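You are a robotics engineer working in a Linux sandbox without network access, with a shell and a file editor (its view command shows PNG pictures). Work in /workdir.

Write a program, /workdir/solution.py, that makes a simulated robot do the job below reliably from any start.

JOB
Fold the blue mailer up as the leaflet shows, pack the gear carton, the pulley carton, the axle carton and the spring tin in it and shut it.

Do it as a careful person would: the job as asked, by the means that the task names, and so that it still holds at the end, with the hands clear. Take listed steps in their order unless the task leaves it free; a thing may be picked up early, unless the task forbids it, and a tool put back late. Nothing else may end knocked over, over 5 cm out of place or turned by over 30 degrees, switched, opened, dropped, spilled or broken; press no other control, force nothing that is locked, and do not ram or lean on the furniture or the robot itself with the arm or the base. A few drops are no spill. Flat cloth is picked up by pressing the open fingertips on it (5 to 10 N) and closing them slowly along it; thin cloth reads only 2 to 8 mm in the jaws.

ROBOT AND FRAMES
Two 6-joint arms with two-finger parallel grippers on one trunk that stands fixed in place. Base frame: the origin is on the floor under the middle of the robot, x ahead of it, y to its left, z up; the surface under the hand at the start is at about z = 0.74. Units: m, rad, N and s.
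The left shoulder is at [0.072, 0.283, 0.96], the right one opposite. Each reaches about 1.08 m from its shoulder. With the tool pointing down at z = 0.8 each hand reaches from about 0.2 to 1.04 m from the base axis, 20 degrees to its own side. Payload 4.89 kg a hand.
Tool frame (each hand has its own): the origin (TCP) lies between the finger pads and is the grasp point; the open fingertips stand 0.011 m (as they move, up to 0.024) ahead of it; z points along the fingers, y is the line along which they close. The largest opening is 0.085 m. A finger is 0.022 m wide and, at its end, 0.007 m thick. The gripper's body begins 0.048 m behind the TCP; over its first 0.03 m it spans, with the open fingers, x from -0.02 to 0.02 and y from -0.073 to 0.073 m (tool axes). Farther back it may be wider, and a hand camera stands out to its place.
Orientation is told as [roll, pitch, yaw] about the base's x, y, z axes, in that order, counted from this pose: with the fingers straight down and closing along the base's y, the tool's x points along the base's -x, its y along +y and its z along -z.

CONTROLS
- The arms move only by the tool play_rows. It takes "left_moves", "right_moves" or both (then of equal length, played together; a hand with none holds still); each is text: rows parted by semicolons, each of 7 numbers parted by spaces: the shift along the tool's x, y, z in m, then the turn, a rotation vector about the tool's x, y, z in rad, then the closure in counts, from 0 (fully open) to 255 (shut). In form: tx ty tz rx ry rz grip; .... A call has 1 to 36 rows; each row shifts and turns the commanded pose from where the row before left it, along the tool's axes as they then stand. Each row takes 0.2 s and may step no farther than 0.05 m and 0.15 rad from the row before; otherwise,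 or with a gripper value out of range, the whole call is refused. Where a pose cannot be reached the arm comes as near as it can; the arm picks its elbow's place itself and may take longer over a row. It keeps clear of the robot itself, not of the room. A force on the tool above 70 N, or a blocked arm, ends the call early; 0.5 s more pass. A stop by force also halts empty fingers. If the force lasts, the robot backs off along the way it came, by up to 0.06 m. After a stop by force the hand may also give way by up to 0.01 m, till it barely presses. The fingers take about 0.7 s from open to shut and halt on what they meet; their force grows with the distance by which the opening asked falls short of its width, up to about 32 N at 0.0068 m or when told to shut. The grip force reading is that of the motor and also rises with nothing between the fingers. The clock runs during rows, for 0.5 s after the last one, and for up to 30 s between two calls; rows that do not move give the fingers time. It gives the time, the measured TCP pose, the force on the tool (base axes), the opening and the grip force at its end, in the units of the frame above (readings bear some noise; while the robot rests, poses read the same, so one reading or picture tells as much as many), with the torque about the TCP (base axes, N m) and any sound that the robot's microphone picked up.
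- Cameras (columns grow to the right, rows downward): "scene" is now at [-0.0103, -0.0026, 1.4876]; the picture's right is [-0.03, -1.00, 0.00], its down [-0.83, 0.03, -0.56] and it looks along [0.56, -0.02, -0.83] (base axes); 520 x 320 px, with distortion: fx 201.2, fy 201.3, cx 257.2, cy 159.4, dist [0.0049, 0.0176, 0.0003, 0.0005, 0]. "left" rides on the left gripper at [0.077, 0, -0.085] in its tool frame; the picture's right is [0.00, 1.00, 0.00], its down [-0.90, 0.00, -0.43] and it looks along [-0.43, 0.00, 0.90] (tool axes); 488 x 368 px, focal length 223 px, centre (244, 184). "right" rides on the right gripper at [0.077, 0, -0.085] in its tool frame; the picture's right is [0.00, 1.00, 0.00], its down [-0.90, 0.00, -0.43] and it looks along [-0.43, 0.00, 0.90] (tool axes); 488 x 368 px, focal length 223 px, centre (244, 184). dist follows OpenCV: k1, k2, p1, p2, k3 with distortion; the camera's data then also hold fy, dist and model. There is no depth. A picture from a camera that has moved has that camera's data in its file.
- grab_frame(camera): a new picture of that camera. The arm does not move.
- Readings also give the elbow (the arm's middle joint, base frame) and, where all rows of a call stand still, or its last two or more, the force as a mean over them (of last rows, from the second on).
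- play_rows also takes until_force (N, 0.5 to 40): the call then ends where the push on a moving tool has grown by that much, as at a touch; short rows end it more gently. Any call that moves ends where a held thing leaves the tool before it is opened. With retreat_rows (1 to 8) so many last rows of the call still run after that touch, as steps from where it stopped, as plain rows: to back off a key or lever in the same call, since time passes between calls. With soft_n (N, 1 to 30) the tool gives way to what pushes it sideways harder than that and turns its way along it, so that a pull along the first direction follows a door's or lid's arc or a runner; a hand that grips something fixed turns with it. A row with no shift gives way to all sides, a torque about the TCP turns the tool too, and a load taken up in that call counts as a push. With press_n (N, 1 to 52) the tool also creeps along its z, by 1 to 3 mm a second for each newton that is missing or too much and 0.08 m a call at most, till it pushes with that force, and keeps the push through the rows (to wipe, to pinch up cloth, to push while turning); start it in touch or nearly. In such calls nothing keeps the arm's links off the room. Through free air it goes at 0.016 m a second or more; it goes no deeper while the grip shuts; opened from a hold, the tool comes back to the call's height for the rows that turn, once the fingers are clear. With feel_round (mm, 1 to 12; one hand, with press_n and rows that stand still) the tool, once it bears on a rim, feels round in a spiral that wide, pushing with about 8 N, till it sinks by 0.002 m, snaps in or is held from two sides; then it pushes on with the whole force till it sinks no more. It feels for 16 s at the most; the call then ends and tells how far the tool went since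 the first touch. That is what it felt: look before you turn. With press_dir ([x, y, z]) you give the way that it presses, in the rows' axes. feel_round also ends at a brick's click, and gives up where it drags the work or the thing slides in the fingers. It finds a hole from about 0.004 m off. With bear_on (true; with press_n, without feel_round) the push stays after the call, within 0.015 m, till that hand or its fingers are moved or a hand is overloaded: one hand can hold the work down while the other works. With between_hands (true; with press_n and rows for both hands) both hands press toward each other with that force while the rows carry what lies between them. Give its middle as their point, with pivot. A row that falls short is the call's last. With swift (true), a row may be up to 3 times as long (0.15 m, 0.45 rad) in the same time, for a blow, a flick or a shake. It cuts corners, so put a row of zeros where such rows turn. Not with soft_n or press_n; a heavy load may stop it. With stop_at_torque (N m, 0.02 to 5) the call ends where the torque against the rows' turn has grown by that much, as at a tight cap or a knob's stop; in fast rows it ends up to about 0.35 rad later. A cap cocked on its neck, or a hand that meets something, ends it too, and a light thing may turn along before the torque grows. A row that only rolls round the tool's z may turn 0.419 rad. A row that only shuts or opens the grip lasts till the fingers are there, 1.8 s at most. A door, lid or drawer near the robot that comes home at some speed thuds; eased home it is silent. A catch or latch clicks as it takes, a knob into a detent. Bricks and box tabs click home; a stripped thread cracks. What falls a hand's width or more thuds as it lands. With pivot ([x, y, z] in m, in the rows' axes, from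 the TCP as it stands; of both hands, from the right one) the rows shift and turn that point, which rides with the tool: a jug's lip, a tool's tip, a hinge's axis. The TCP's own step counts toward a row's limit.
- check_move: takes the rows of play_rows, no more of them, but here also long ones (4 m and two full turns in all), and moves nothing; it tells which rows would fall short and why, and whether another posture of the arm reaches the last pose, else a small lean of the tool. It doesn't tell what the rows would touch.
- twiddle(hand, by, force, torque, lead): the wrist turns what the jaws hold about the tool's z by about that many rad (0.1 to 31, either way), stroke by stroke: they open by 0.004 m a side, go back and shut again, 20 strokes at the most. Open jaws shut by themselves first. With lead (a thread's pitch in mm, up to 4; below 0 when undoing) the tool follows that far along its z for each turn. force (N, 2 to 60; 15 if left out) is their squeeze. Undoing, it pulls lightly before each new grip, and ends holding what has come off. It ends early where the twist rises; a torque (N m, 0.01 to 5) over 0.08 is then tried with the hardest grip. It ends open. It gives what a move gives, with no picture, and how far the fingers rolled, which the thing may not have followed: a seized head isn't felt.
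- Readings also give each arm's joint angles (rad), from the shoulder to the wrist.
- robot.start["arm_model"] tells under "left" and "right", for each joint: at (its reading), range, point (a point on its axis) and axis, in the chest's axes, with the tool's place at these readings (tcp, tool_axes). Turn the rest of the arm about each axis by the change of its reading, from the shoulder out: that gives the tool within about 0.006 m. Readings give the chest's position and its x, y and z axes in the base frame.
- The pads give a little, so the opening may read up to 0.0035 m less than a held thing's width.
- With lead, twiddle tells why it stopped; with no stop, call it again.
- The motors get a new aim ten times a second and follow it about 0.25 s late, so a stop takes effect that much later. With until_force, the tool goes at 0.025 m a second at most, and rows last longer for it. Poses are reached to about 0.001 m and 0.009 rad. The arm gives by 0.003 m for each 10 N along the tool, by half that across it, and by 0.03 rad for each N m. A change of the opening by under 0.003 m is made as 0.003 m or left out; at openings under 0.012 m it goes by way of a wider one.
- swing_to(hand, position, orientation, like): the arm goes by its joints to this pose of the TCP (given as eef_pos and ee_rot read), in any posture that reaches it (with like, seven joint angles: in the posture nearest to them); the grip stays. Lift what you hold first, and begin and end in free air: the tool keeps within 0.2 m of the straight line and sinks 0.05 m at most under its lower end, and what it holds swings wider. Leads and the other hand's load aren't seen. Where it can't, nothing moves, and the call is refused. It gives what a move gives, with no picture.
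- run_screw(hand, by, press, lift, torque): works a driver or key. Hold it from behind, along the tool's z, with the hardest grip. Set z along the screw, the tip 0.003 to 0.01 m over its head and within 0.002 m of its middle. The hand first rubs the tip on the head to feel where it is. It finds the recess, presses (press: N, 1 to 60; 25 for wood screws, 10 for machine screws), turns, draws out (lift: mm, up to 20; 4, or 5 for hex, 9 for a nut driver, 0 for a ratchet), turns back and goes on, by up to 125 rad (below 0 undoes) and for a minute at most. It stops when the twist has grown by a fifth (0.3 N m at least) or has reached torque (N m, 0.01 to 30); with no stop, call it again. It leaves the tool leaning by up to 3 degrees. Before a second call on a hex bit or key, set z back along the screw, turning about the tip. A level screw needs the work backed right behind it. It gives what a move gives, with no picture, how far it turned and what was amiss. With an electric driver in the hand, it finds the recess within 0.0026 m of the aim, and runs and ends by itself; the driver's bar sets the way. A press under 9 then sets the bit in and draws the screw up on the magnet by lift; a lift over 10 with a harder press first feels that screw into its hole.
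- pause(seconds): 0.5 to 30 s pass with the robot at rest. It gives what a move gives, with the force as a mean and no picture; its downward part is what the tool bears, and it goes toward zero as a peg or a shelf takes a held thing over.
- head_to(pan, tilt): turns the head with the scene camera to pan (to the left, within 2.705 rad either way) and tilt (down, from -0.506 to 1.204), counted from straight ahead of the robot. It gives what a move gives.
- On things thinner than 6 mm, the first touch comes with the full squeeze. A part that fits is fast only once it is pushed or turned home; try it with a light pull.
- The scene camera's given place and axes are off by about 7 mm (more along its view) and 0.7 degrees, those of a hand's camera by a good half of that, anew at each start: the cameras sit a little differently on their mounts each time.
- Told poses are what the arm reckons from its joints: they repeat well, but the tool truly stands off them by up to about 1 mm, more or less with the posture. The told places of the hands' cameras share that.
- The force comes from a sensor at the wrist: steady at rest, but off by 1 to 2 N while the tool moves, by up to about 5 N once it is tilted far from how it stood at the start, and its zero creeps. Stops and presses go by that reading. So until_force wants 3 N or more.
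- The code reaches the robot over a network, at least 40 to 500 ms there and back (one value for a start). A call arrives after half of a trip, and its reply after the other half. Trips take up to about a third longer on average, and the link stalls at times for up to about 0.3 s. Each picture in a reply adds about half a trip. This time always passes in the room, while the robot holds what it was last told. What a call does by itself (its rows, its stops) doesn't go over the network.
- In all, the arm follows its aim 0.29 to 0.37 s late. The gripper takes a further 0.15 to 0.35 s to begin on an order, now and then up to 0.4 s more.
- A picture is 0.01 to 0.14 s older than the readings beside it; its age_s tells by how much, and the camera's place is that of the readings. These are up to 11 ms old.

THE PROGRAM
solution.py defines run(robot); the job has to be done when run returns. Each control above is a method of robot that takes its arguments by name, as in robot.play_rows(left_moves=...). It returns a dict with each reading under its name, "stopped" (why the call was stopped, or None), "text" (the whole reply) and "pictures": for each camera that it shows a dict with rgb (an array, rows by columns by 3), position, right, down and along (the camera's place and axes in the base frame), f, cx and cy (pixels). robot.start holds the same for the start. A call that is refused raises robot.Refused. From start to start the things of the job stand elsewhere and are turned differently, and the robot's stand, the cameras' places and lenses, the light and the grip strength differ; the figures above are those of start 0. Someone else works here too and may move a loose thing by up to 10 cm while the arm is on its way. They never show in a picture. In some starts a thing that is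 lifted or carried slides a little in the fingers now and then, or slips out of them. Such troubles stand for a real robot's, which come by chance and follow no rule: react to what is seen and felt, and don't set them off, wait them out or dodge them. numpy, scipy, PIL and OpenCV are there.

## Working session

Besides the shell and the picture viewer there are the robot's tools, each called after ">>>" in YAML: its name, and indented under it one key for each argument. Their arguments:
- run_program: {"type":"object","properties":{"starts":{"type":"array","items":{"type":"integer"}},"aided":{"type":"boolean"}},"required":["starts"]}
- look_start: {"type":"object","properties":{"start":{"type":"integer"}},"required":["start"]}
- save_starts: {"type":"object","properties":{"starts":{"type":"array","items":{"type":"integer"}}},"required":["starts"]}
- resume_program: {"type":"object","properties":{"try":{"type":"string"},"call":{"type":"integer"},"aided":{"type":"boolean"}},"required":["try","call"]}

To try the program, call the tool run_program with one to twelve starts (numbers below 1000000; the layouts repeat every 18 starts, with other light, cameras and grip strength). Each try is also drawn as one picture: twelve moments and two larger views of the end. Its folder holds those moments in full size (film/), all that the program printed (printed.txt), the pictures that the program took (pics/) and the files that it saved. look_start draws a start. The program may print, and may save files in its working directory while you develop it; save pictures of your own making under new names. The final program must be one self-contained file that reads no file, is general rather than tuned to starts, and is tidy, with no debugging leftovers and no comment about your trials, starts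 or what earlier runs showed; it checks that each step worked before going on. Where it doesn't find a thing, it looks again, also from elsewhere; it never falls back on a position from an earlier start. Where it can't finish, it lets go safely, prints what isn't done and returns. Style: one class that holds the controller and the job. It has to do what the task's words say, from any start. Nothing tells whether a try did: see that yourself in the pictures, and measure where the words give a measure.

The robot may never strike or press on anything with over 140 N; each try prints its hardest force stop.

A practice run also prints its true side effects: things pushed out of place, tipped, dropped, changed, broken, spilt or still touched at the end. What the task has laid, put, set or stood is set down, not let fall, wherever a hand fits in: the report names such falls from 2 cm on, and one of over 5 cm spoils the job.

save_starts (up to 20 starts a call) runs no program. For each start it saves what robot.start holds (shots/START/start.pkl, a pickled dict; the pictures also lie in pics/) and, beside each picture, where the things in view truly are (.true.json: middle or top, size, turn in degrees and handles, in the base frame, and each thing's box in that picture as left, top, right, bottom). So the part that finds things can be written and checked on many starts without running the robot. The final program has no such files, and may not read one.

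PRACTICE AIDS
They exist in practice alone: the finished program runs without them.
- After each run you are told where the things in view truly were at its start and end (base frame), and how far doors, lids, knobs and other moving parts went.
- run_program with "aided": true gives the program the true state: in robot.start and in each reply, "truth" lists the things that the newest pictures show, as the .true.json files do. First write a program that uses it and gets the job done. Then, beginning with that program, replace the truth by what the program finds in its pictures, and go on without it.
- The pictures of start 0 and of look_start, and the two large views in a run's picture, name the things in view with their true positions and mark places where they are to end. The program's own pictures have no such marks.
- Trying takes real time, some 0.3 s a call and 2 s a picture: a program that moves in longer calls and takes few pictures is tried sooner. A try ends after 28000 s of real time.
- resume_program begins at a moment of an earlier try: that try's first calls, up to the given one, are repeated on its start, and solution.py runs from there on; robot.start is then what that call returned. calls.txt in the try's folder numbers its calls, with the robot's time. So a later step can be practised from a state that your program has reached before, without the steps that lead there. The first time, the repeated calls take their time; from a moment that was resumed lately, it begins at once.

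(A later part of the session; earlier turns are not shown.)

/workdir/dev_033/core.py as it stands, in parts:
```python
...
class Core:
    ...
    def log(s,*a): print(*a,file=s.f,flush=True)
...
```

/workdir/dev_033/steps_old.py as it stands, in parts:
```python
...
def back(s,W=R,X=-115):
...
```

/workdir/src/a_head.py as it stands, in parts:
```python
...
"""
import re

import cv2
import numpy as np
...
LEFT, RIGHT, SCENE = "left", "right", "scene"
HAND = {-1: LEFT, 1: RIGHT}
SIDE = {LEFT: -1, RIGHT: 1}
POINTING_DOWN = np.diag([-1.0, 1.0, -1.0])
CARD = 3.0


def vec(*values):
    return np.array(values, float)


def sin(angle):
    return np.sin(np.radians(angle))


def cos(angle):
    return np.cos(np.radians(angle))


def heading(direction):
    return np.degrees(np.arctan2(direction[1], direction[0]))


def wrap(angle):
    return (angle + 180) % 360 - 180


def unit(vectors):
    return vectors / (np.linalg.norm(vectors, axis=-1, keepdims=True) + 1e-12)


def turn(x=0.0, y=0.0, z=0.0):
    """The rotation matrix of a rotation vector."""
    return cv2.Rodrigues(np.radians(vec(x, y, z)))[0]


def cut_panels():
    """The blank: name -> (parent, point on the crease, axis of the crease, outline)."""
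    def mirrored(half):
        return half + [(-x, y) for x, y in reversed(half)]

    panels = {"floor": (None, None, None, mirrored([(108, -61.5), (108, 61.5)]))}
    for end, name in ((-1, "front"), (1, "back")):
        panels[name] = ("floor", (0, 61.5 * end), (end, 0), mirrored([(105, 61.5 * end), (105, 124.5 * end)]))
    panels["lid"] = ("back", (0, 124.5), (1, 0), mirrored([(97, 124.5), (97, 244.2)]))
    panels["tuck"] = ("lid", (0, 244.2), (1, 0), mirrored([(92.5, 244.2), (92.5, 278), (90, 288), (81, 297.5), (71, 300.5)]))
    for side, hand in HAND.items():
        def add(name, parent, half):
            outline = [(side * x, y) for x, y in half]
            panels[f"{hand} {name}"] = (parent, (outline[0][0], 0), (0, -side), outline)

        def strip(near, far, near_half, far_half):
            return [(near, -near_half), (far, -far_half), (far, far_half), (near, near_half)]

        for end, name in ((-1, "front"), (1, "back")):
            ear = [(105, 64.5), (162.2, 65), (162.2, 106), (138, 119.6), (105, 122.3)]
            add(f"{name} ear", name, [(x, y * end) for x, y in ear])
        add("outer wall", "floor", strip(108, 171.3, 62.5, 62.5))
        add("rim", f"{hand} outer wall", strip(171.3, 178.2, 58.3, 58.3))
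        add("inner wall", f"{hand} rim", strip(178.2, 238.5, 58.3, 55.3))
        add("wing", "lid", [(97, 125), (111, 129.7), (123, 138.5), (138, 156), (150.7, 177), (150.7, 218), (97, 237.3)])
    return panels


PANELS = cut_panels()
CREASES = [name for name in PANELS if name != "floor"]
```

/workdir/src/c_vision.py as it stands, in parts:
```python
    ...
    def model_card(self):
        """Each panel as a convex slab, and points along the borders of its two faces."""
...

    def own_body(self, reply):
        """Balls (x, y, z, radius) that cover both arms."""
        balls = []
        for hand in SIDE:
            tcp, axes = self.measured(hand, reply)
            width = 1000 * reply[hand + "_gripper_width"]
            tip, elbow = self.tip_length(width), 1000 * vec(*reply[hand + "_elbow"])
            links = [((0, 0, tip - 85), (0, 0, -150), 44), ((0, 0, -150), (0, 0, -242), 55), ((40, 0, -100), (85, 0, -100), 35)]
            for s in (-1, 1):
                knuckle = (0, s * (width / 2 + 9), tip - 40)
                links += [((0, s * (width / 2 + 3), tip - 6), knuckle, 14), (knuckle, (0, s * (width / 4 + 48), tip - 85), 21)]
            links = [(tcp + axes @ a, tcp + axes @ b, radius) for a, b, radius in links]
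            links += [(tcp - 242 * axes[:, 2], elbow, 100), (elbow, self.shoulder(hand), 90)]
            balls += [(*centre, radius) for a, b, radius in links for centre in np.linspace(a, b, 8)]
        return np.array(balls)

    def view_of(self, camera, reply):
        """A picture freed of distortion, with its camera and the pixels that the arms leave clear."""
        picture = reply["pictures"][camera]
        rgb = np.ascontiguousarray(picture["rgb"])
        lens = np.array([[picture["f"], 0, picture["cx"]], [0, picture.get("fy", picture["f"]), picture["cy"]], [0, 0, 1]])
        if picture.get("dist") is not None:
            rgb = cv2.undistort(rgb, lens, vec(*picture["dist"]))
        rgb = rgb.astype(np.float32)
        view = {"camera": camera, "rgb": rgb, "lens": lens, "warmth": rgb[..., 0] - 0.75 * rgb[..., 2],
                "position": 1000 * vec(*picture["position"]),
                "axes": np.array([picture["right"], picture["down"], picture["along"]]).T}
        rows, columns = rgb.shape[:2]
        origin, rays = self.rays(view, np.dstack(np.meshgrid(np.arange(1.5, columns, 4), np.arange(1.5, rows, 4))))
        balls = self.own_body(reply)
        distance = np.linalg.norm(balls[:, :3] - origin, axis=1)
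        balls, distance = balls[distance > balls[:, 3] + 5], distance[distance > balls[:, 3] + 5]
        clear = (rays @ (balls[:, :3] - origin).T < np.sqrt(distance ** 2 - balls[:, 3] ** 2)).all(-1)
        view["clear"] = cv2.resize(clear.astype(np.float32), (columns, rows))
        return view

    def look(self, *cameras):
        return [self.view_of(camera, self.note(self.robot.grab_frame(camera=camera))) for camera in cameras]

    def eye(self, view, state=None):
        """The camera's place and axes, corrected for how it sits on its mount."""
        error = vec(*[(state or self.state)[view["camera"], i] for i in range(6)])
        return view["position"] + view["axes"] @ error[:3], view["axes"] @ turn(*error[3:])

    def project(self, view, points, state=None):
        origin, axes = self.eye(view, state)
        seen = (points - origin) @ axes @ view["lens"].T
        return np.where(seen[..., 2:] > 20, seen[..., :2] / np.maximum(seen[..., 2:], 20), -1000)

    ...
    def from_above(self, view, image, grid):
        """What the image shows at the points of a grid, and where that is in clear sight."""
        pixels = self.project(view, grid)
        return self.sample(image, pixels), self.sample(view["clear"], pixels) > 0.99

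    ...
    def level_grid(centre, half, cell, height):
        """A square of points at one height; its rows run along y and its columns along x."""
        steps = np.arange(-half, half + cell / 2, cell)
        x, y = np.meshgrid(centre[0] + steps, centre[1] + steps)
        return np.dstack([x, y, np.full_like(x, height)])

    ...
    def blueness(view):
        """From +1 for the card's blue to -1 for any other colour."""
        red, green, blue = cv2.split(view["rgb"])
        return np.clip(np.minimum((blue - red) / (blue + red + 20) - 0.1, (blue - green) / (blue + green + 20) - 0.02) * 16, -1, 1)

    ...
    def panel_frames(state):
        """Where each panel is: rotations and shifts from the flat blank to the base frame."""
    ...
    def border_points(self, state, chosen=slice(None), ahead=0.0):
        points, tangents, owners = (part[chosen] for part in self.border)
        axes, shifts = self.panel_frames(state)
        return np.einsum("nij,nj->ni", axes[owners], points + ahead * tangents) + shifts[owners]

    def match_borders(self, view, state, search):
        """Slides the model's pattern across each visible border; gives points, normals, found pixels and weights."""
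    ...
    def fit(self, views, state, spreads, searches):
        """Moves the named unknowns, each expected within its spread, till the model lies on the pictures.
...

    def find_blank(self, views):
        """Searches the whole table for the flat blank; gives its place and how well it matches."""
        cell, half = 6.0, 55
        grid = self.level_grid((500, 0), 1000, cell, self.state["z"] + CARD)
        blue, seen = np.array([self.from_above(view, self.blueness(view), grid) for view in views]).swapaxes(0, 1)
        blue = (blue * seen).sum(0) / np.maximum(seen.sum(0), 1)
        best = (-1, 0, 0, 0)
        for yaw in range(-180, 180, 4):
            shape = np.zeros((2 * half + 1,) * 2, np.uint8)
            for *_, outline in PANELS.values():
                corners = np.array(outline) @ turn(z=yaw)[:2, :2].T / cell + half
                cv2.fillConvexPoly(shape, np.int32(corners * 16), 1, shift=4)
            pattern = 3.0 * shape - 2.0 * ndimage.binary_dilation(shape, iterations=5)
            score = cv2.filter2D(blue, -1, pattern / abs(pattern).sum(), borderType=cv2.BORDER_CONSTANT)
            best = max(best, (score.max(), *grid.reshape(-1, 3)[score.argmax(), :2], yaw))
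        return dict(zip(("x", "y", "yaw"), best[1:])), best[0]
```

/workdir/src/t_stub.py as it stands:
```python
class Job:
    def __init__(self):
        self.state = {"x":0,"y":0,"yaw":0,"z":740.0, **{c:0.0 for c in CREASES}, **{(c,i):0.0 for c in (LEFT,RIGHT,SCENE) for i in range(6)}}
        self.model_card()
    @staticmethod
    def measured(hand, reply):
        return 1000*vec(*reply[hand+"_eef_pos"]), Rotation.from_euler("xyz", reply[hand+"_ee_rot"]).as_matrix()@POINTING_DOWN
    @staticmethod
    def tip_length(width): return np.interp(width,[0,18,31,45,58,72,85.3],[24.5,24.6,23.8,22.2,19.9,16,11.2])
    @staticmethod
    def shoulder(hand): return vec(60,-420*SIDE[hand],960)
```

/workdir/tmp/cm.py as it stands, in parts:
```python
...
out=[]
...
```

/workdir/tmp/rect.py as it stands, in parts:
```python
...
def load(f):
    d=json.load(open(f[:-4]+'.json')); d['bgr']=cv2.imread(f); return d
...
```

```bash
cd /workdir && python3 - <<'E'
s=open('src/a_head.py').read()
s=s.replace("import re\n","import re\nfrom collections import namedtuple\n")
s=s.replace('''CARD = 3.0
''','''CARD = 3.0
CELL = 5.0

Pose = namedtuple("Pose", "tcp axes width")
Item = namedtuple("Item", "length width rounding grip_turn drop slot")

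# In packing order. The hand cannot reach the walls with a carton in it, so each is set down at
# `drop` and pushed to `slot`. `grip_turn` is the angle from its length to the line of the jaws.
ITEMS = {
    "gear carton": Item(70, 48, 0, 0, (-15, 27), (-49, 27)),
    "pulley carton": Item(60, 44, 0, 0, (-15, -21.5), (-53, -21.5)),
    "axle carton": Item(80, 26, 0, 90, (42, 2), (42, 37)),
    "spring tin": Item(52, 52, 26, 0, (26, -13), (26, -13)),
}
ITEM_HEIGHT = 18.0
''')
s=s.replace('''def cut_panels():''','''def pointing(azimuth, lean_x=0.0, lean_y=0.0):
    """Tool axes: fingers down, the camera's side toward the azimuth, the wrist leaning toward +x and +y."""
    return turn(x=-lean_y) @ turn(y=lean_x) @ turn(z=azimuth + 180) @ POINTING_DOWN


def cut_panels():''')
open('src/a_head.py','w').write(s)
E
cat > src/b_control.py <<'E'

class MailerJob:
    """The controller and the job. A step that goes wrong raises RuntimeError and is tried again."""

    def __init__(self, robot):
        self.robot = robot
        self.reply = robot.start
        self.goal = {hand: Pose(*self.measured(hand), self.opening(hand)) for hand in SIDE}
        self.holds = {}
        self.state = {"x": 0.0, "y": 0.0, "yaw": 0.0, "z": 740.0, **dict.fromkeys(CREASES, 0.0),
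                      **{(camera, i): 0.0 for camera in (LEFT, RIGHT, SCENE) for i in range(6)}}
        self.table_colour, self.table, self.items = {}, {}, {}
        self.model_card()

    # ---------------------------------------------------------------- readings and frames

    def note(self, reply):
        self.reply = reply
        return reply

    def measured(self, hand):
        axes = Rotation.from_euler("xyz", self.reply[hand + "_ee_rot"]).as_matrix() @ POINTING_DOWN
        return 1000 * vec(*self.reply[hand + "_eef_pos"]), axes

    def opening(self, hand):
        return 1000 * self.reply[hand + "_gripper_width"]

    def shoulder(self, hand):
        start = self.robot.start
        return 1000 * (vec(*start["chest position"]) + start["arm_model"][hand]["point"][0])

    @staticmethod
    def tip_length(width):
        """How far the fingertips stand ahead of the TCP."""
        return np.interp(width, [0, 18, 31, 45, 58, 72, 85.3], [24.5, 24.6, 23.8, 22.2, 19.9, 16, 11.2])

    @property
    def frame(self):
        return turn(z=self.state["yaw"]), vec(self.state["x"], self.state["y"], self.state["z"])

    def to_mailer(self, point):
        axes, origin = self.frame
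        return (point - origin) @ axes

    def to_base(self, point):
        axes, origin = self.frame
        return origin + point @ axes.T

    def tip(self, hand, offset=(0, 0, 0)):
        tcp, axes = self.measured(hand)
        return self.to_mailer(tcp + axes @ (vec(0, 0, self.tip_length(self.opening(hand))) + offset))

    def force(self, hand):
        return vec(*self.reply[hand + "_wrist_force"]) @ self.frame[0]

    def pose(self, point, axes, width=0.0, offset=(0, 0, 0)):
        """The pose that puts the middle of the fingertips, or a spot offset from it, at a point of the mailer frame."""
        axes = self.frame[0] @ axes
        return Pose(self.to_base(vec(*point)) - axes @ (vec(0, 0, self.tip_length(width)) + offset), axes, width)

    def leeway(self, hand, tcp, axes):
        """About how far the tool may stray from here before the arm is at a limit or meets the robot."""
        side, wrist = SIDE[hand], tcp - 242 * axes[:, 2]
        x, y, z = np.moveaxis(wrist - self.shoulder(hand), -1, 0)
        span = np.hypot(x, y)
        ahead = np.sqrt(np.maximum(span ** 2 - 133 ** 2, 1))
        swing = np.degrees(np.arctan2(y, x) - side * np.arctan2(133, ahead))
        pitch = np.degrees(np.arctan2(axes[0, 2] * cos(swing) + axes[1, 2] * sin(swing), -axes[2, 2]))
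        stretch = np.hypot(ahead - 100 * cos(pitch), z - 100 * sin(pitch))
        outward = cos(pitch) * (axes[0, 0] * cos(swing) + axes[1, 0] * sin(swing)) + sin(pitch) * axes[2, 0]
        roll_left = np.degrees(np.arccos(np.clip(outward, -1, 1))) - 5
        from_other = np.linalg.norm((wrist - self.shoulder(HAND[-side]))[..., :2], axis=-1)
        from_trunk = np.minimum(tcp[..., 0], wrist[..., 0]) + np.maximum(abs(wrist[..., 1]) - 450, 0) - 205
        return np.min([817 - stretch, stretch - 158, span - 160, 4 * roll_left, from_other - 285, from_trunk,
                       8 * (52 - side * swing)], axis=0)

    def in_reach(self, hand, pose):
        """The pose, drawn toward the middle of the arm's range as far as is needed."""
        home = vec(480, -300 * SIDE[hand], pose.tcp[2])
        places = np.linspace(pose.tcp, home, 40)
        return pose._replace(tcp=places[np.minimum(self.leeway(hand, places, pose.axes), 12).argmax()])

    # ---------------------------------------------------------------- motion

    def between(self, hand, a, b, step, rows):
        """Rows from one pose to the next; the hand rolls the way that keeps its last joint off its stop."""
        def angles(pose):
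            lean_x, lean_y, roll = Rotation.from_matrix(pose.axes @ POINTING_DOWN).as_euler("XYZ", degrees=True)
            away = heading(pose.tcp - 242 * pose.axes[:, 2] - self.shoulder(hand)) - 12 * SIDE[hand]
            return vec(lean_x, lean_y, away + wrap(roll - away))

        first, last = angles(a), angles(b)
        if abs(wrap(last[2] - first[2])) < 30:
            last[2] = first[2] + wrap(last[2] - first[2])
        count = int(max(rows, np.ceil(np.linalg.norm(b.tcp - a.tcp) / step), np.ceil(np.linalg.norm(last - first) / 7.5)))
        while True:
            turns = Rotation.from_euler("XYZ", np.linspace(first, last, count + 1), degrees=True)
            if (turns[:-1].inv() * turns[1:]).magnitude().max() < 0.145:
                break
            count += 1
        places = np.linspace(a.tcp, b.tcp, count + 1)
        return [Pose(tcp, axes @ POINTING_DOWN, b.width) for tcp, axes in zip(places[1:], turns[1:].as_matrix())]

    def play(self, hand, path, **options):
        """One call of play_rows; gives why it stopped."""
        rows = []
        for pose in path:
            last = self.goal[hand]
            change = np.r_[(pose.tcp - last.tcp) @ last.axes / 1000, Rotation.from_matrix(last.axes.T @ pose.axes).as_rotvec()]
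            closure = np.interp(pose.width, [0, 2.7, 8, 12.6, 18, 31.3, 45.1, 58.5, 72.2, 85.3],
                                [255, 245, 230, 215, 200, 160, 120, 80, 40, 0])
            rows.append(" ".join(f"{value:.6f}" for value in change) + f" {round(float(closure))}")
            self.goal[hand] = pose
        try:
            reply = self.note(self.robot.play_rows(**{hand + "_moves": ";".join(rows)}, **options))
        except self.robot.Refused as refusal:
            self.settle(hand)
            raise RuntimeError(f"a move of the {hand} hand was refused: {refusal}") from refusal
        return reply["stopped"] or ("out of reach" if "out of reach" in reply["text"] else "")

    def move(self, hand, *poses, step=40, rows=1, **options):
        """Takes a hand through poses, in steps no longer than `step` and with at least `rows` rows to each."""
        def rows_through(targets):
            return [row for a, b in zip([self.goal[hand], *targets], targets) for row in self.between(hand, a, b, step, rows)]

        path, restarts = rows_through(poses), 0
        while path:
            part, path = path[:36], path[36:]
            stopped = self.play(hand, part, **options)
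            if not stopped:
                continue
            self.settle(hand)
            restarts += 1
            if "held thing" in stopped and restarts < 6:
                rest = part[min(int(re.search(r"row (\d+)", stopped)[1]), len(part)) - 1:]
                path = rows_through(rest[:1]) + rest[1:] + path
            elif stopped == "out of reach" and np.linalg.norm(self.goal[hand].tcp - part[-1].tcp) < 12:
                path = rows_through(path[:1]) + path[1:]
            else:
                raise RuntimeError(f"the {hand} hand did not get through: {stopped}")

    def settle(self, hand):
        """Takes the measured pose as the commanded one."""
        self.goal[hand] = Pose(*self.measured(hand), self.goal[hand].width)

    def shift(self, hand, by, **options):
        self.move(hand, self.goal[hand]._replace(tcp=self.goal[hand].tcp + self.frame[0] @ by), **options)

    def set_jaws(self, hand, width, rows=4):
        self.move(hand, self.goal[hand]._replace(width=width), rows=rows)

    def pause(self, seconds):
        self.note(self.robot.pause(seconds=seconds))

    def touch_down(self, hand, depth=25, force=4):
        """Lowers the hand till it touches; gives the height of the fingertips."""
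        start = self.goal[hand]
        path = self.between(hand, start, start._replace(tcp=start.tcp - (0, 0, depth)), 3, 1)
        stopped = self.play(hand, path, until_force=force)
        if "as much as was asked" in stopped:
            self.goal[hand] = start._replace(tcp=vec(*start.tcp[:2], self.measured(hand)[0][2]))
        elif stopped:
            self.settle(hand)
        return self.tip(hand)[2]

    def land(self, hand, point, axes, offset):
        """Sets the shut fingertips on the table beside the card; gives their height."""
        self.move(hand, self.pose((*point[:2], 60), axes, 0, offset), self.pose((*point[:2], 25), axes, 0, offset))
        height = self.touch_down(hand, 32)
        if height > 2.2:
            raise RuntimeError("the fingertip came down on something")
        return height

    def feel_edge(self, hand, direction, force, first=5.0):
        """Steps along the table till the card's edge pushes back."""
        before = self.force(hand) @ direction
        self.shift(hand, direction * first - (0, 0, 0.5), step=2)
        for _ in range(10):
            push = before - self.force(hand) @ direction
            if push > force - 0.7:
                return
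            self.shift(hand, direction * (1.8 if push < 2.5 else max((force - push) / 3, 0.7)))
        raise RuntimeError("the fingertip did not meet the card's edge")

    def bear_down(self, hand, force):
        """Presses down, and keeps pressing while the other hand works."""
        down = [float(value) for value in -self.goal[hand].axes[2]]
        self.move(hand, self.goal[hand], rows=4, press_n=force, press_dir=down, bear_on=True)
        self.settle(hand)
        self.holds[hand] = force

    def rise(self, hand, height):
        """Goes straight up from wherever the hand is, pressed in or not."""
        for _ in range(2):
            self.settle(hand)
            if self.tip(hand)[2] < height - 5:
                self.shift(hand, (0, 0, height - self.tip(hand)[2]))
        self.settle(hand)

    def overhead(self, hand, target, height, swing=0.0, width=0.0):
        """A pose for a view of a target on the table, with the camera swung from the side that faces the shoulder."""
        azimuth = heading(self.shoulder(hand) - target) + swing
        place = vec(target[0] + 38 * cos(azimuth), target[1] + 38 * sin(azimuth), self.state["z"] + height)
        return self.in_reach(hand, Pose(place + (0, 0, self.tip_length(width)), pointing(azimuth), width))

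    def park(self, hand):
        """Takes the hand high up to its own side of the mailer."""
        centre = self.to_base(vec(0, 60, 0))
        ahead = unit(centre * (1, 1, 0))
        parked = self.overhead(hand, centre + 330 * turn(z=-90 * SIDE[hand]) @ ahead - 40 * ahead, 300, 80 * SIDE[hand])
        self.settle(hand)
        above = self.goal[hand]._replace(tcp=vec(*self.goal[hand].tcp[:2], parked.tcp[2]))
        self.move(hand, self.in_reach(hand, above), parked, step=48)

    def perch(self, hand):
        """Where a hand waits between steps: in front of its corner of the mailer, which its camera sees between the jaws."""
        side = SIDE[hand]
        return self.in_reach(hand, self.pose((170 * side, -70, 200), pointing(-90 + 50 * side, 17 * side, -14), 85))

E
python3 - <<'E'
s=open('/workdir/src/c_vision.py').read()
s=s.replace("def own_body(self, reply):","def own_body(self):").replace("tcp, axes = self.measured(hand, reply)\n            width = 1000 * reply[hand + \"_gripper_width\"]","(tcp, axes), width = self.measured(hand), self.opening(hand)")
s=s.replace('1000 * vec(*reply[hand + "_elbow"])','1000 * vec(*self.reply[hand + "_elbow"])').replace("self.own_body(reply)","self.own_body()")
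s=s.replace('''    def view_of(self, camera, reply):''','''    def view_of(self, camera, picture):''').replace('''        picture = reply["pictures"][camera]\n''','')
s=s.replace('self.view_of(camera, self.note(self.robot.grab_frame(camera=camera)))','self.view_of(camera, self.note(self.robot.grab_frame(camera=camera))["pictures"][camera])')
i=s.index("    def find_blank")
s=s[:i]+'''    def card_point(self, name, x, y):
        """Where a point of the flat blank is now, in the mailer frame."""
        axes, shift = (part[list(PANELS).index(name)] for part in self.panel_frames(self.state))
        return self.to_mailer(axes @ (x, y, CARD / 2) + shift)

    def silhouette(self, state, grid, eye=None):
        """The cells of a level grid that the card covers, seen from an eye or from straight above."""
        covered, cell = np.zeros(grid.shape[:2], np.uint8), grid[0, 1, 0] - grid[0, 0, 0]
        for (*_, outline), axes, shift in zip(PANELS.values(), *self.panel_frames(state)):
            corners = np.array([(x, y, CARD / 2) for x, y in outline]) @ axes.T + shift
            if eye is not None:
                corners = eye + (corners - eye) * (grid[0, 0, 2] - eye[2]) / (corners[:, 2:] - eye[2])
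            cv2.fillConvexPoly(covered, np.int32((corners - grid[0, 0])[:, :2] / cell * 16), 1, shift=4)
        return covered > 0

    def search_mailer(self, views, yaws):
        """Searches the whole table for the mailer as it is folded now; gives its place and how well it matches."""
        grid = self.level_grid((500, 0), 1000, 6, self.state["z"] + CARD)
        window = self.level_grid(self.frame[1], 396, 6, self.state["z"] + CARD)
        blue, seen = np.array([self.from_above(view, self.blueness(view), grid) for view in views]).swapaxes(0, 1)
        blue = (blue * seen).sum(0) / np.maximum(seen.sum(0), 1)
        found = []
        for yaw in yaws:
            shape = self.silhouette({**self.state, "yaw": yaw}, window, self.eye(views[0])[0])
            pattern = 3.0 * shape - 2.0 * ndimage.binary_dilation(shape, iterations=5)
            score = cv2.filter2D(blue, -1, pattern / abs(pattern).sum(), borderType=cv2.BORDER_CONSTANT)
            found.append((score.max(), *grid.reshape(-1, 3)[score.argmax(), :2], yaw))
        return dict(zip(("x", "y", "yaw"), max(found)[1:])), max(found)[0]

    def locate(self, expected=None, slid=False):
        """Measures the mailer's place and folds anew; `expected` gives the folds that the last step should have made."""
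        expected = expected or {}
        for hand in SIDE:
            if hand not in self.holds:
                self.settle(hand)
        views = self.look(SCENE, LEFT, RIGHT)
        self.track(views, expected, slid)
        return views

    def track(self, views, expected, slid):
        spreads = {"x": 8, "y": 8, "yaw": 3, **{name: 8 if name in expected else 1.5 for name in CREASES}}
        self.state, _, share = self.fit(views, {**self.state, **expected}, spreads, (16, 10, 6, 3, 2) if slid else (8, 5, 3, 2))
        self.share = share

    def survey(self):
        """Finds the blank, learns how the cameras sit from views all round it, and maps the table."""
        views = [self.view_of(camera, self.robot.start["pictures"][camera]) for camera in (SCENE, LEFT, RIGHT)]
        place, match = self.search_mailer(views, range(-180, 180, 4))
        for pan in (0.0, -0.7, 0.7):
            if match > 0.55:
                break
            for hand, side in SIDE.items():
                self.move(hand, self.overhead(hand, vec(380, -330 * side * (1 + abs(pan)), 0), 320))
            self.note(self.robot.head_to(pan=pan, tilt=0.95))
            place, match = self.search_mailer(self.look(SCENE, LEFT, RIGHT), range(-180, 180, 4))
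        if match <= 0.55:
            raise RuntimeError("the blank was not found")
        self.state.update(place)
        centre = self.to_base(vec(0, 60, 0))
        sight = centre - views[0]["position"]
        self.note(self.robot.head_to(pan=float(np.arctan2(sight[1], sight[0])),
                                     tilt=float(min(np.arctan2(-sight[2], np.hypot(*sight[:2])), 1.15))))
        for hand in SIDE:
            self.park(hand)
        views = self.look(SCENE, LEFT, RIGHT)
        for hand, side in SIDE.items():
            beside = centre + 130 * turn(z=-90 * side) @ unit(centre * (1, 1, 0))
            for target, height, swing in ((centre, 300, 0), (centre, 300, -80), (beside, 110, -80), (beside, 110, 80)):
                pose = self.overhead(hand, target, height, swing * side)
                if np.linalg.norm(pose.tcp[:2] - centre[:2]) > 190:
                    pose = self.overhead(hand, target, 300, swing * side)
                self.move(hand, pose._replace(tcp=vec(*pose.tcp[:2], max(pose.tcp[2], self.goal[hand].tcp[2] - 100))), pose, step=48)
                views += self.look(hand)
            self.park(hand)
        self.calibrate(views, 20)
        hand = self.nearer_hand(self.frame[1])
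        axes = pointing(heading(self.shoulder(hand) - self.frame[1]) - self.state["yaw"])
        self.move(hand, self.in_reach(hand, self.pose((0, 0, 300), axes)), self.pose((0, 0, 25), axes))
        self.state["z"] += self.touch_down(hand, 45) - CARD + 0.4
        self.park(hand)
        self.calibrate(views, 0.3)
        self.map_table(views)
        self.find_items(views)

    def nearer_hand(self, point):
        return min(SIDE, key=lambda hand: abs(np.linalg.norm((point - self.shoulder(hand))[:2]) - 540))

    def calibrate(self, views, height_spread):
        place = {"x": 20, "y": 20, "yaw": 4}
        mounts = {(camera, i): 5 if i < 3 else 0.6 for camera in (LEFT, RIGHT, SCENE) for i in range(6)}
        state = self.fit(views, {**self.state, **dict.fromkeys(mounts, 0.0)}, place, (16, 8))[0]
        self.state, _, share = self.fit(views, state, {**place, "z": height_spread, **mounts}, (12, 6, 3, 2))
        if share < 0.4:
            raise RuntimeError("the pictures do not agree on where the blank is")

    # ---------------------------------------------------------------- seeing the table and the items

    def map_table(self, views):
        """Maps where the table top is, and where something stands on it."""
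        grid = self.level_grid(self.frame[1], 750, CELL, self.state["z"])
        from_card = ndimage.distance_transform_edt(~self.silhouette(self.state, grid)) * CELL
        ring = (from_card > 8) & (from_card < 40)
        seen = [self.from_above(view, view["rgb"], grid) for view in views]
        for camera in (LEFT, RIGHT, SCENE):
            self.table_colour[camera] = np.median(np.vstack(
                [rgb[clear & ring] for view, (rgb, clear) in zip(views, seen) if view["camera"] == camera] + [[170, 160, 130]]), axis=0)
        votes, total = np.zeros((2, *ring.shape))
        for view, (_, clear) in zip(views, seen):
            light = np.log((cv2.GaussianBlur(view["rgb"], (0, 0), 0.7) + 12) / (self.table_colour[view["camera"]] + 12)).astype(np.float32)
            rough = cv2.morphologyEx(light, cv2.MORPH_GRADIENT, np.ones((3, 3), np.uint8)).max(-1)
            red, green, blue = cv2.split(light)
            bare = (abs(red - green) < 0.06) & (abs(green - blue) < 0.075) & (green > -1.1) & (rough < 0.12)
            sight = grid - view["position"]
            weight = clear * (sight[..., 2] / (sight ** 2).sum(-1)) ** 2
            votes += weight * self.from_above(view, bare.astype(np.float32), grid)[0]
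            total += weight
        free = ((votes > 0.5 * total) | (from_card < 8)) & (np.linalg.norm(grid - self.frame[1], axis=-1) < 600)
        parts = ndimage.label(ndimage.binary_opening(free, iterations=2))[0]
        top = np.zeros(free.shape, np.uint8)
        bare_cells = np.argwhere((parts == parts[parts.shape[0] // 2, parts.shape[1] // 2]) & (from_card > 8))
        cv2.fillConvexPoly(top, cv2.convexHull(np.int32(bare_cells[:, ::-1])), 1)
        taken = ndimage.binary_erosion(top, iterations=3) & ~free
        parts = ndimage.label(taken)[0]
        taken &= np.bincount(parts.ravel())[parts] > 5
        tall = ndimage.binary_opening(ndimage.binary_closing(taken, iterations=2), np.ones((23, 23)))
        self.table = {"grid": grid, "taken": taken, "from edge": self.distances(top == 0), "from tall": self.distances(tall)}

    @staticmethod
    def distances(cells):
        return ndimage.distance_transform_edt(~cells) * CELL if cells.any() else np.full(cells.shape, 1000.0)

    def map_value(self, layer, points):
        """What a layer of the table's map holds at points of the base frame."""
        cells = np.clip(np.rint((points[..., :2] - self.table["grid"][0, 0, :2]) / CELL).astype(int), 0, len(layer) - 1)
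        return layer[cells[..., 1], cells[..., 0]]

    @staticmethod
    def outside_item(name, place, points):
        """How far points lie outside an item whose place is (x, y, yaw); and their offsets along and across it."""
        item = ITEMS[name]
        offsets = (points[..., :2] - place[:2]) @ turn(z=place[2])[:2, :2]
        beyond = abs(offsets) - (item.length / 2, item.width / 2) + item.rounding
        return np.linalg.norm(np.maximum(beyond, 0), axis=-1) + np.minimum(beyond.max(-1), 0) - item.rounding, offsets

    def item_colour(self, name, view):
        """About 1 on the item's top and 0 on the table."""
        red, green, blue = cv2.split((view["rgb"] / self.table_colour[view["camera"]]).astype(np.float32))
        colour = {"gear carton": np.clip((np.minimum(red, blue) - green) / 0.22, -0.2, 1.3),
                  "pulley carton": np.log(np.maximum(np.minimum(np.minimum(red, blue), green), 0.55)) / 0.25,
                  "axle carton": np.clip((green - red - 0.7 * abs(blue - green)) / 0.4, -0.2, 1.3),
                  "spring tin": np.clip((red - np.maximum(green, blue)) / 0.7, -0.2, 1.3)}[name]
        return cv2.morphologyEx(colour, cv2.MORPH_CLOSE, np.ones((3, 3), np.uint8))

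    def match_item(self, name, views, centre, half, cell, yaws, height=ITEM_HEIGHT):
        """The place (x, y, yaw) within a square where the item's top stands out best on all four sides, and by how much."""
        item, reach = ITEMS[name], np.ceil(48 / cell + 3) * cell
        grid = self.level_grid(centre, half + reach, cell, self.state["z"] + height)
        colour, total = np.zeros((2, *grid.shape[:2]), np.float32)
        for view in views:
            seen, clear = self.from_above(view, self.item_colour(name, view), grid)
            weight = clear * (300 / np.linalg.norm(grid - view["position"], axis=-1)) ** 3
            colour += weight * seen
            total += weight
        colour /= total + 1e-6
        allowed = (abs(grid[..., :2] - centre[:2]).max(-1) <= half) & (total > 0)
        allowed &= (self.map_value(self.table["from edge"], grid) > 0) & (self.map_value(self.table["from tall"], grid) > 15)
        window, found = self.level_grid((0, 0), reach, cell, 0), []
        for yaw in yaws[:1] if item.rounding else yaws:
            outside, offsets = self.outside_item(name, vec(0, 0, yaw), window)
            inside = np.clip(0.5 - outside / cell, 0, 1) * (0.2 + np.exp(np.minimum(outside, 0) / 4))
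            rim = np.clip(0.5 + outside / cell, 0, 1) * np.clip(3 - outside / cell, 0, 1)
            x, y = np.moveaxis(offsets / (item.length, item.width), -1, 0)
            means = [cv2.filter2D(colour, -1, part / part.sum())
                     for part in [inside] + [rim * sector for sector in (x > abs(y), -x > abs(y), y > abs(x), -y > abs(x))]]
            score = np.where(allowed, means[0] - 0.7 * np.max(means[1:], axis=0) - 0.3 * np.mean(means[1:], axis=0), -1)
            found.append((score.max(), *grid.reshape(-1, 3)[score.argmax(), :2], yaw))
        return vec(*max(found)[1:]), max(found)[0]

    def spot_item(self, name, views, centre, half, height=ITEM_HEIGHT):
        """The item's place if the views show it within `half` of the centre, else None."""
        place, score = self.match_item(name, views, centre, half, 3, range(0, 180, 10), height)
        if score < 0.33:
            return None
        return self.match_item(name, views, place, 8, 1, place[2] + np.arange(-10, 11, 2), height)[0]

    def find_items(self, views):
        """Searches the table for the items, and takes them off the map of what must not be touched."""
        grid = self.table["grid"]
        for name in ITEMS:
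            place = self.spot_item(name, views, grid[len(grid) // 2, len(grid) // 2], 560)
            if place is not None:
                self.items[name] = place
                self.table["taken"] &= self.outside_item(name, place, grid)[0] > 18

'''
open('/workdir/src/c_vision.py','w').write(s)
E
cat > tmp/lib.py <<'E'
import json,glob,pickle,time,sys,os
exec(''.join(open('/workdir/src/'+f).read() for f in sorted(os.listdir('/workdir/src')) if f[0] in 'abcdefg' and f.endswith('.py')))
np.set_printoptions(precision=2,suppress=True,linewidth=200)
class Fake:
    start=pickle.load(open('/workdir/shots/0/start.pkl','rb')); Refused=ValueError
Job=lambda: MailerJob(Fake())
def fake(J,f,w=0):
    """view from a saved picture; own gripper derived from the camera's place"""
    d=json.load(open(f[:-4]+'.json')); d['rgb']=cv2.imread(f)[...,::-1]; cam=f[:-4].split('_')[-1]; r={}
    for h in SIDE: r.update({h+'_eef_pos':[0,-2*SIDE[h],2],h+'_ee_rot':[0,0,0],h+'_gripper_width':w/1000,h+'_elbow':[-.3,-SIDE[h],1.3]})
    if cam!='scene':
        A=np.array([d['right'],d['down'],d['along']]).T; T=np.array([[0,1,0],[-.904,0,-.428],[-.428,0,.904]]).T
        Q=A@T.T; r[cam+'_eef_pos']=np.array(d['position'])-Q@[.077,0,-.085]; r[cam+'_ee_rot']=Rotation.from_matrix(Q@POINTING_DOWN).as_euler('xyz')
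    J.reply=r; return J.view_of(cam,d)
def draw(J,v,state,search=3,sc=2):
    im=cv2.resize(np.uint8(v['rgb'][...,::-1]*(0.6+0.4*v['clear'][...,None])+(1-v['clear'][...,None])*[0,40,0]),None,fx=sc,fy=sc,interpolation=cv2.INTER_CUBIC)
    ch,n,found,w=J.match_borders(v,state,search); p=J.project(v,J.border_points(state)[ch],state)
    for a,b,c in zip(p,found,w):
        ok=np.linalg.norm(a-b)<1
        cv2.circle(im,tuple(np.int32((a*sc+(sc-1)/2)*16)),20,(0,0,255) if c<.15 else (0,255,0) if ok else (0,255,255),-1,cv2.LINE_AA,4)
    return im
def survey(s):
    d=f'/workdir/runs/034_start{s}/'; fs=sorted(glob.glob(d+'pics/*.png'))[4:]; out=[]
    for f in fs:
        if 'scene' in f and out: break
        out.append(f)
    return out[:11],pickle.load(open(d+'truth.pkl','rb'))
E
rm src/t_stub.py
cat > tmp/i2.py <<'E'
exec(open('/workdir/tmp/lib.py').read())
for s in range(18,30):
    fs,T=survey(s); J=Job(); J.state=pickle.load(open(f'tmp/cal{s}.pkl','rb')); vs=[fake(J,f) for f in fs]; t0=time.time()
    J.map_table(vs); t1=time.time(); J.find_items(vs); o=''
    for n in ITEMS:
        if n not in J.items: o+=' | MISSING'; continue
        p=J.items[n]; sc=J.match_item(n,vs,p,12,3,range(0,180,10))[1]
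        o+=' | %.2f %s'%(sc,vec(p[0]-1000*T[n]['centre'][0],p[1]-1000*T[n]['centre'][1],wrap(2*(p[2]-T[n]['yaw']))/2*(n[0]!='s')).round(0))
    print(s,o,'%.1f %.1f'%(t1-t0,time.time()-t1))
    pickle.dump((J.state,J.table,J.items,J.table_colour),open(f'tmp/map{s}.pkl','wb'))
E
python3 tmp/i2.py
```

```text
18  | MISSING | 1.35 [ 0. -1.  2.] | 0.47 [ 3. -1.  0.] | 0.45 [ 2. -1.  0.] 0.3 2.5
19  | MISSING | 1.22 [ 1. -2. -1.] | 0.46 [-1. -2.  1.] | 0.45 [ 1. -1. -0.] 0.3 2.7
20  | MISSING | 1.50 [ 0. -1.  0.] | 0.54 [-2. -1. -3.] | 0.53 [ 0. -1. -0.] 0.3 2.6
21  | MISSING | 1.05 [ 0. -3. -1.] | 0.43 [ 2. -3.  1.] | 0.53 [ 0. -2. -0.] 0.3 2.6
22  | MISSING | 1.50 [1. 1. 1.] | 0.45 [ 1. -1. -1.] | 0.66 [ 2. -0. -0.] 0.3 2.6
23  | 0.35 [ 0. -0.  1.] | 1.05 [ 0. -0.  0.] | 0.41 [ 1. -0.  2.] | 0.63 [ 1.  1. -0.] 0.3 2.8
24  | 0.33 [ 3. -1.  0.] | 1.29 [ 2. -1. -1.] | 0.43 [ 4. -1.  0.] | 0.53 [ 3. -1. -0.] 0.3 2.8
25  | 0.36 [ 2. -1.  1.] | 1.38 [-0. -2.  1.] | MISSING | 0.50 [ 1. -1.  0.] 0.3 2.8
26  | 0.34 [ 2. -1.  1.] | 1.41 [-1. -0. -1.] | 0.46 [-1. -2.  1.] | 0.55 [-0. -1. -0.] 0.3 3.0
27  | 0.40 [ 0. -2.  1.] | 1.54 [-2. -1.  1.] | 0.47 [ 0. -2.  2.] | 0.53 [-1. -2.  0.] 0.3 3.0
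28  | MISSING | 1.51 [ 0. -2.  0.] | 0.56 [ 1. -2.  0.] | 0.52 [ 0. -2. -0.] 0.3 2.8
29  | 0.36 [ 1. -1.  1.] | 1.02 [-1.  0.  1.] | 0.37 [ 1. -1.  4.] | 0.48 [-1. -1.  0.] 0.3 3.0
```

```bash
cd /workdir && cat > tmp/i3.py <<'E'
exec(open('/workdir/tmp/lib.py').read())
for s in (18,21,25,28):
    fs,T=survey(s); J=Job(); J.state,J.table,J.items,J.table_colour=pickle.load(open(f'tmp/map{s}.pkl','rb')); vs=[fake(J,f) for f in fs]
    print(s,J.table_colour)
    for n in ITEMS:
        g=J.level_grid(1000*vec(*T[n]['centre']),45,1,758); out=J.outside_item(n,vec(*g[45,45,:2],T[n]['yaw']),g)[0]; o=[]
        for v in vs:
            im,ok=J.from_above(v,v['rgb']/J.table_colour[v['camera']].astype(np.float32),g)
            if ok[out<0].all(): o.append(str(np.median(im[out<-2],0)))
        print('  ',n[:4],*o[:5])
E
python3 tmp/i3.py
```

```text
18 {'left': array([177.88, 159.1 , 123.45]), 'right': array([165.64, 149.06, 113.97]), 'scene': array([194.1 , 179.88, 143.37])}
   gear [0.83 0.71 1.1 ] [0.84 0.72 1.09] [0.81 0.68 1.09]
   pull [1.2  1.25 1.3 ] [1.23 1.32 1.46] [1.12 1.14 1.17] [1.32 1.38 1.46]
   axle [0.6  0.97 1.09] [0.69 0.98 1.13] [0.55 0.92 1.06] [0.51 0.96 1.13]
   spri [0.89 0.41 0.39] [0.97 0.47 0.51] [0.91 0.32 0.29] [0.96 0.32 0.3 ]
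21 {'left': array([219.58, 201.88, 166.54]), 'right': array([182.58, 166.08, 136.49]), 'scene': array([189.03, 175.19, 148.38])}
   gear [0.87 0.77 1.16]
   pull [1.2  1.24 1.31] [1.15 1.24 1.35] [1.15 1.23 1.29]
   axle [0.54 0.9  1.02] [0.63 0.96 1.11] [0.46 0.79 0.9 ] [0.5  0.86 1.  ]
   spri [0.94 0.4  0.41] [1.   0.51 0.56] [0.82 0.29 0.28] [0.75 0.25 0.24] [0.99 0.35 0.34]
25 {'left': array([195.45, 177.94, 150.69]), 'right': array([164.75, 155.99, 134.15]), 'scene': array([173.46, 152.23, 126.12])}
   gear [0.81 0.67 1.08] [0.94 0.81 1.24] [0.89 0.79 1.18] [1.04 0.92 1.38]
   pull [1.23 1.26 1.29] [1.24 1.27 1.29] [1.23 1.27 1.3 ] [1.05 1.07 1.09] [1.47 1.51 1.56]
   axle [0.5  0.85 0.96] [1.11 1.36 1.61] [0.48 0.77 0.88] [0.6  0.97 1.09]
   spri [0.9  0.34 0.33] [1.04 0.49 0.54] [0.8  0.29 0.29] [1.02 0.36 0.36]
28 {'left': array([164.74, 151.22, 121.12]), 'right': array([156.31, 144.12, 117.31]), 'scene': array([168.73, 153.7 , 124.66])}
   gear [0.93 0.82 1.24]
   pull [1.33 1.36 1.41] [1.34 1.38 1.46] [1.31 1.34 1.38] [1.42 1.45 1.51]
   axle [0.6  0.99 1.12] [0.41 0.83 0.96] [0.32 0.69 0.8 ] [0.38 0.96 1.13] [0.51 0.91 1.06]
   spri [0.94 0.39 0.38] [1.   0.46 0.5 ] [0.83 0.27 0.25] [0.98 0.33 0.32]
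```

```bash
cd /workdir && python3 - <<'E'
s=open('src/c_vision.py').read()
s=s.replace('np.clip((np.minimum(red, blue) - green) / 0.22, -0.2, 1.3)','np.clip(np.minimum((red - green) / 0.11, (blue - green) / 0.33), -0.2, 1.3)')
s=s.replace('(green - red - 0.7 * abs(blue - green)) / 0.4','(green - red - 0.55 * abs(blue - green)) / 0.27').replace('(red - np.maximum(green, blue)) / 0.7','(red - np.maximum(green, blue)) / 0.48')
s=s.replace('0.55)) / 0.25','0.55)) / 0.3')
open('src/c_vision.py','w').write(s)
s=open('tmp/i2.py').read()
s=s.replace("        o+=' | %.2f %s'%(sc,","        keep=J.table['from edge']; J.table['from edge']=np.where(J.outside_item(n,p,J.table['grid'])[0]<35,0,keep); g=J.table['grid']; s2=J.match_item(n,vs,g[150,150],560,3,range(0,180,10))[1]; J.table['from edge']=keep\n        o+=' | %.2f/%.2f %s'%(sc,s2,")
open('tmp/i2.py','w').write(s)
E
python3 tmp/i2.py
```

```text
18  | 0.60/0.11 [ 3. -1. -1.] | 1.12/0.41 [ 0. -1.  2.] | 0.65/0.17 [ 3. -1.  0.] | 0.65/0.33 [ 2. -1.  0.] 0.3 5.7
19  | 0.63/0.09 [ 2. -2. -1.] | 1.01/0.55 [ 1. -2. -1.] | 0.69/0.15 [-1. -2.  1.] | 0.65/0.26 [ 1. -1. -0.] 0.3 5.6
20  | 0.53/0.08 [ 0. -1.  0.] | 1.25/0.55 [ 0. -1.  0.] | 0.73/0.17 [-2. -1. -1.] | 0.77/0.26 [ 0. -1. -0.] 0.3 5.7
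21  | 0.62/0.11 [ 3. -3. -2.] | 0.87/0.46 [ 0. -3. -1.] | 0.59/0.19 [ 2. -3.  1.] | 0.77/0.22 [ 0. -2. -0.] 0.3 5.5
22  | 0.57/0.08 [ 2. -0. -4.] | 1.25/0.72 [1. 1. 1.] | 0.68/0.21 [ 1. -1. -1.] | 0.92/0.18 [ 2. -0. -0.] 0.3 5.7
23  | 0.62/0.10 [ 0. -0.  1.] | 0.88/0.49 [ 0. -0.  0.] | 0.60/0.15 [ 1. -0.  2.] | 0.90/0.31 [ 1.  1. -0.] 0.3 5.6
24  | 0.60/0.08 [ 3. -1.  0.] | 1.08/0.46 [ 2. -1. -1.] | 0.58/0.18 [ 4. -1. -2.] | 0.77/0.31 [ 3. -1. -0.] 0.3 5.6
25  | 0.67/0.08 [ 1. -1.  1.] | 1.15/0.45 [-0. -2.  1.] | 0.45/0.18 [ 1. -3. -1.] | 0.72/0.16 [ 1. -1.  0.] 0.3 5.7
26  | 0.67/0.06 [ 1. -1. -1.] | 1.17/0.42 [-1. -0. -1.] | 0.67/0.16 [-1. -2.  1.] | 0.80/0.14 [-0. -1. -0.] 0.3 5.9
27  | 0.68/0.11 [ 0. -1.  3.] | 1.29/0.48 [-2. -1.  1.] | 0.60/0.16 [ 0. -2.  2.] | 0.75/0.41 [-1. -2.  0.] 0.3 5.8
28  | 0.59/0.12 [ 1. -2. -1.] | 1.26/0.42 [ 0. -2.  0.] | 0.75/0.17 [ 1. -2.  0.] | 0.74/0.39 [ 0. -2. -0.] 0.3 5.7
29  | 0.65/0.08 [ 1. -1.  1.] | 0.85/0.46 [-1.  0.  1.] | 0.55/0.18 [ 1. -1.  2.] | 0.69/0.33 [-1. -1.  0.] 0.3 5.7
```

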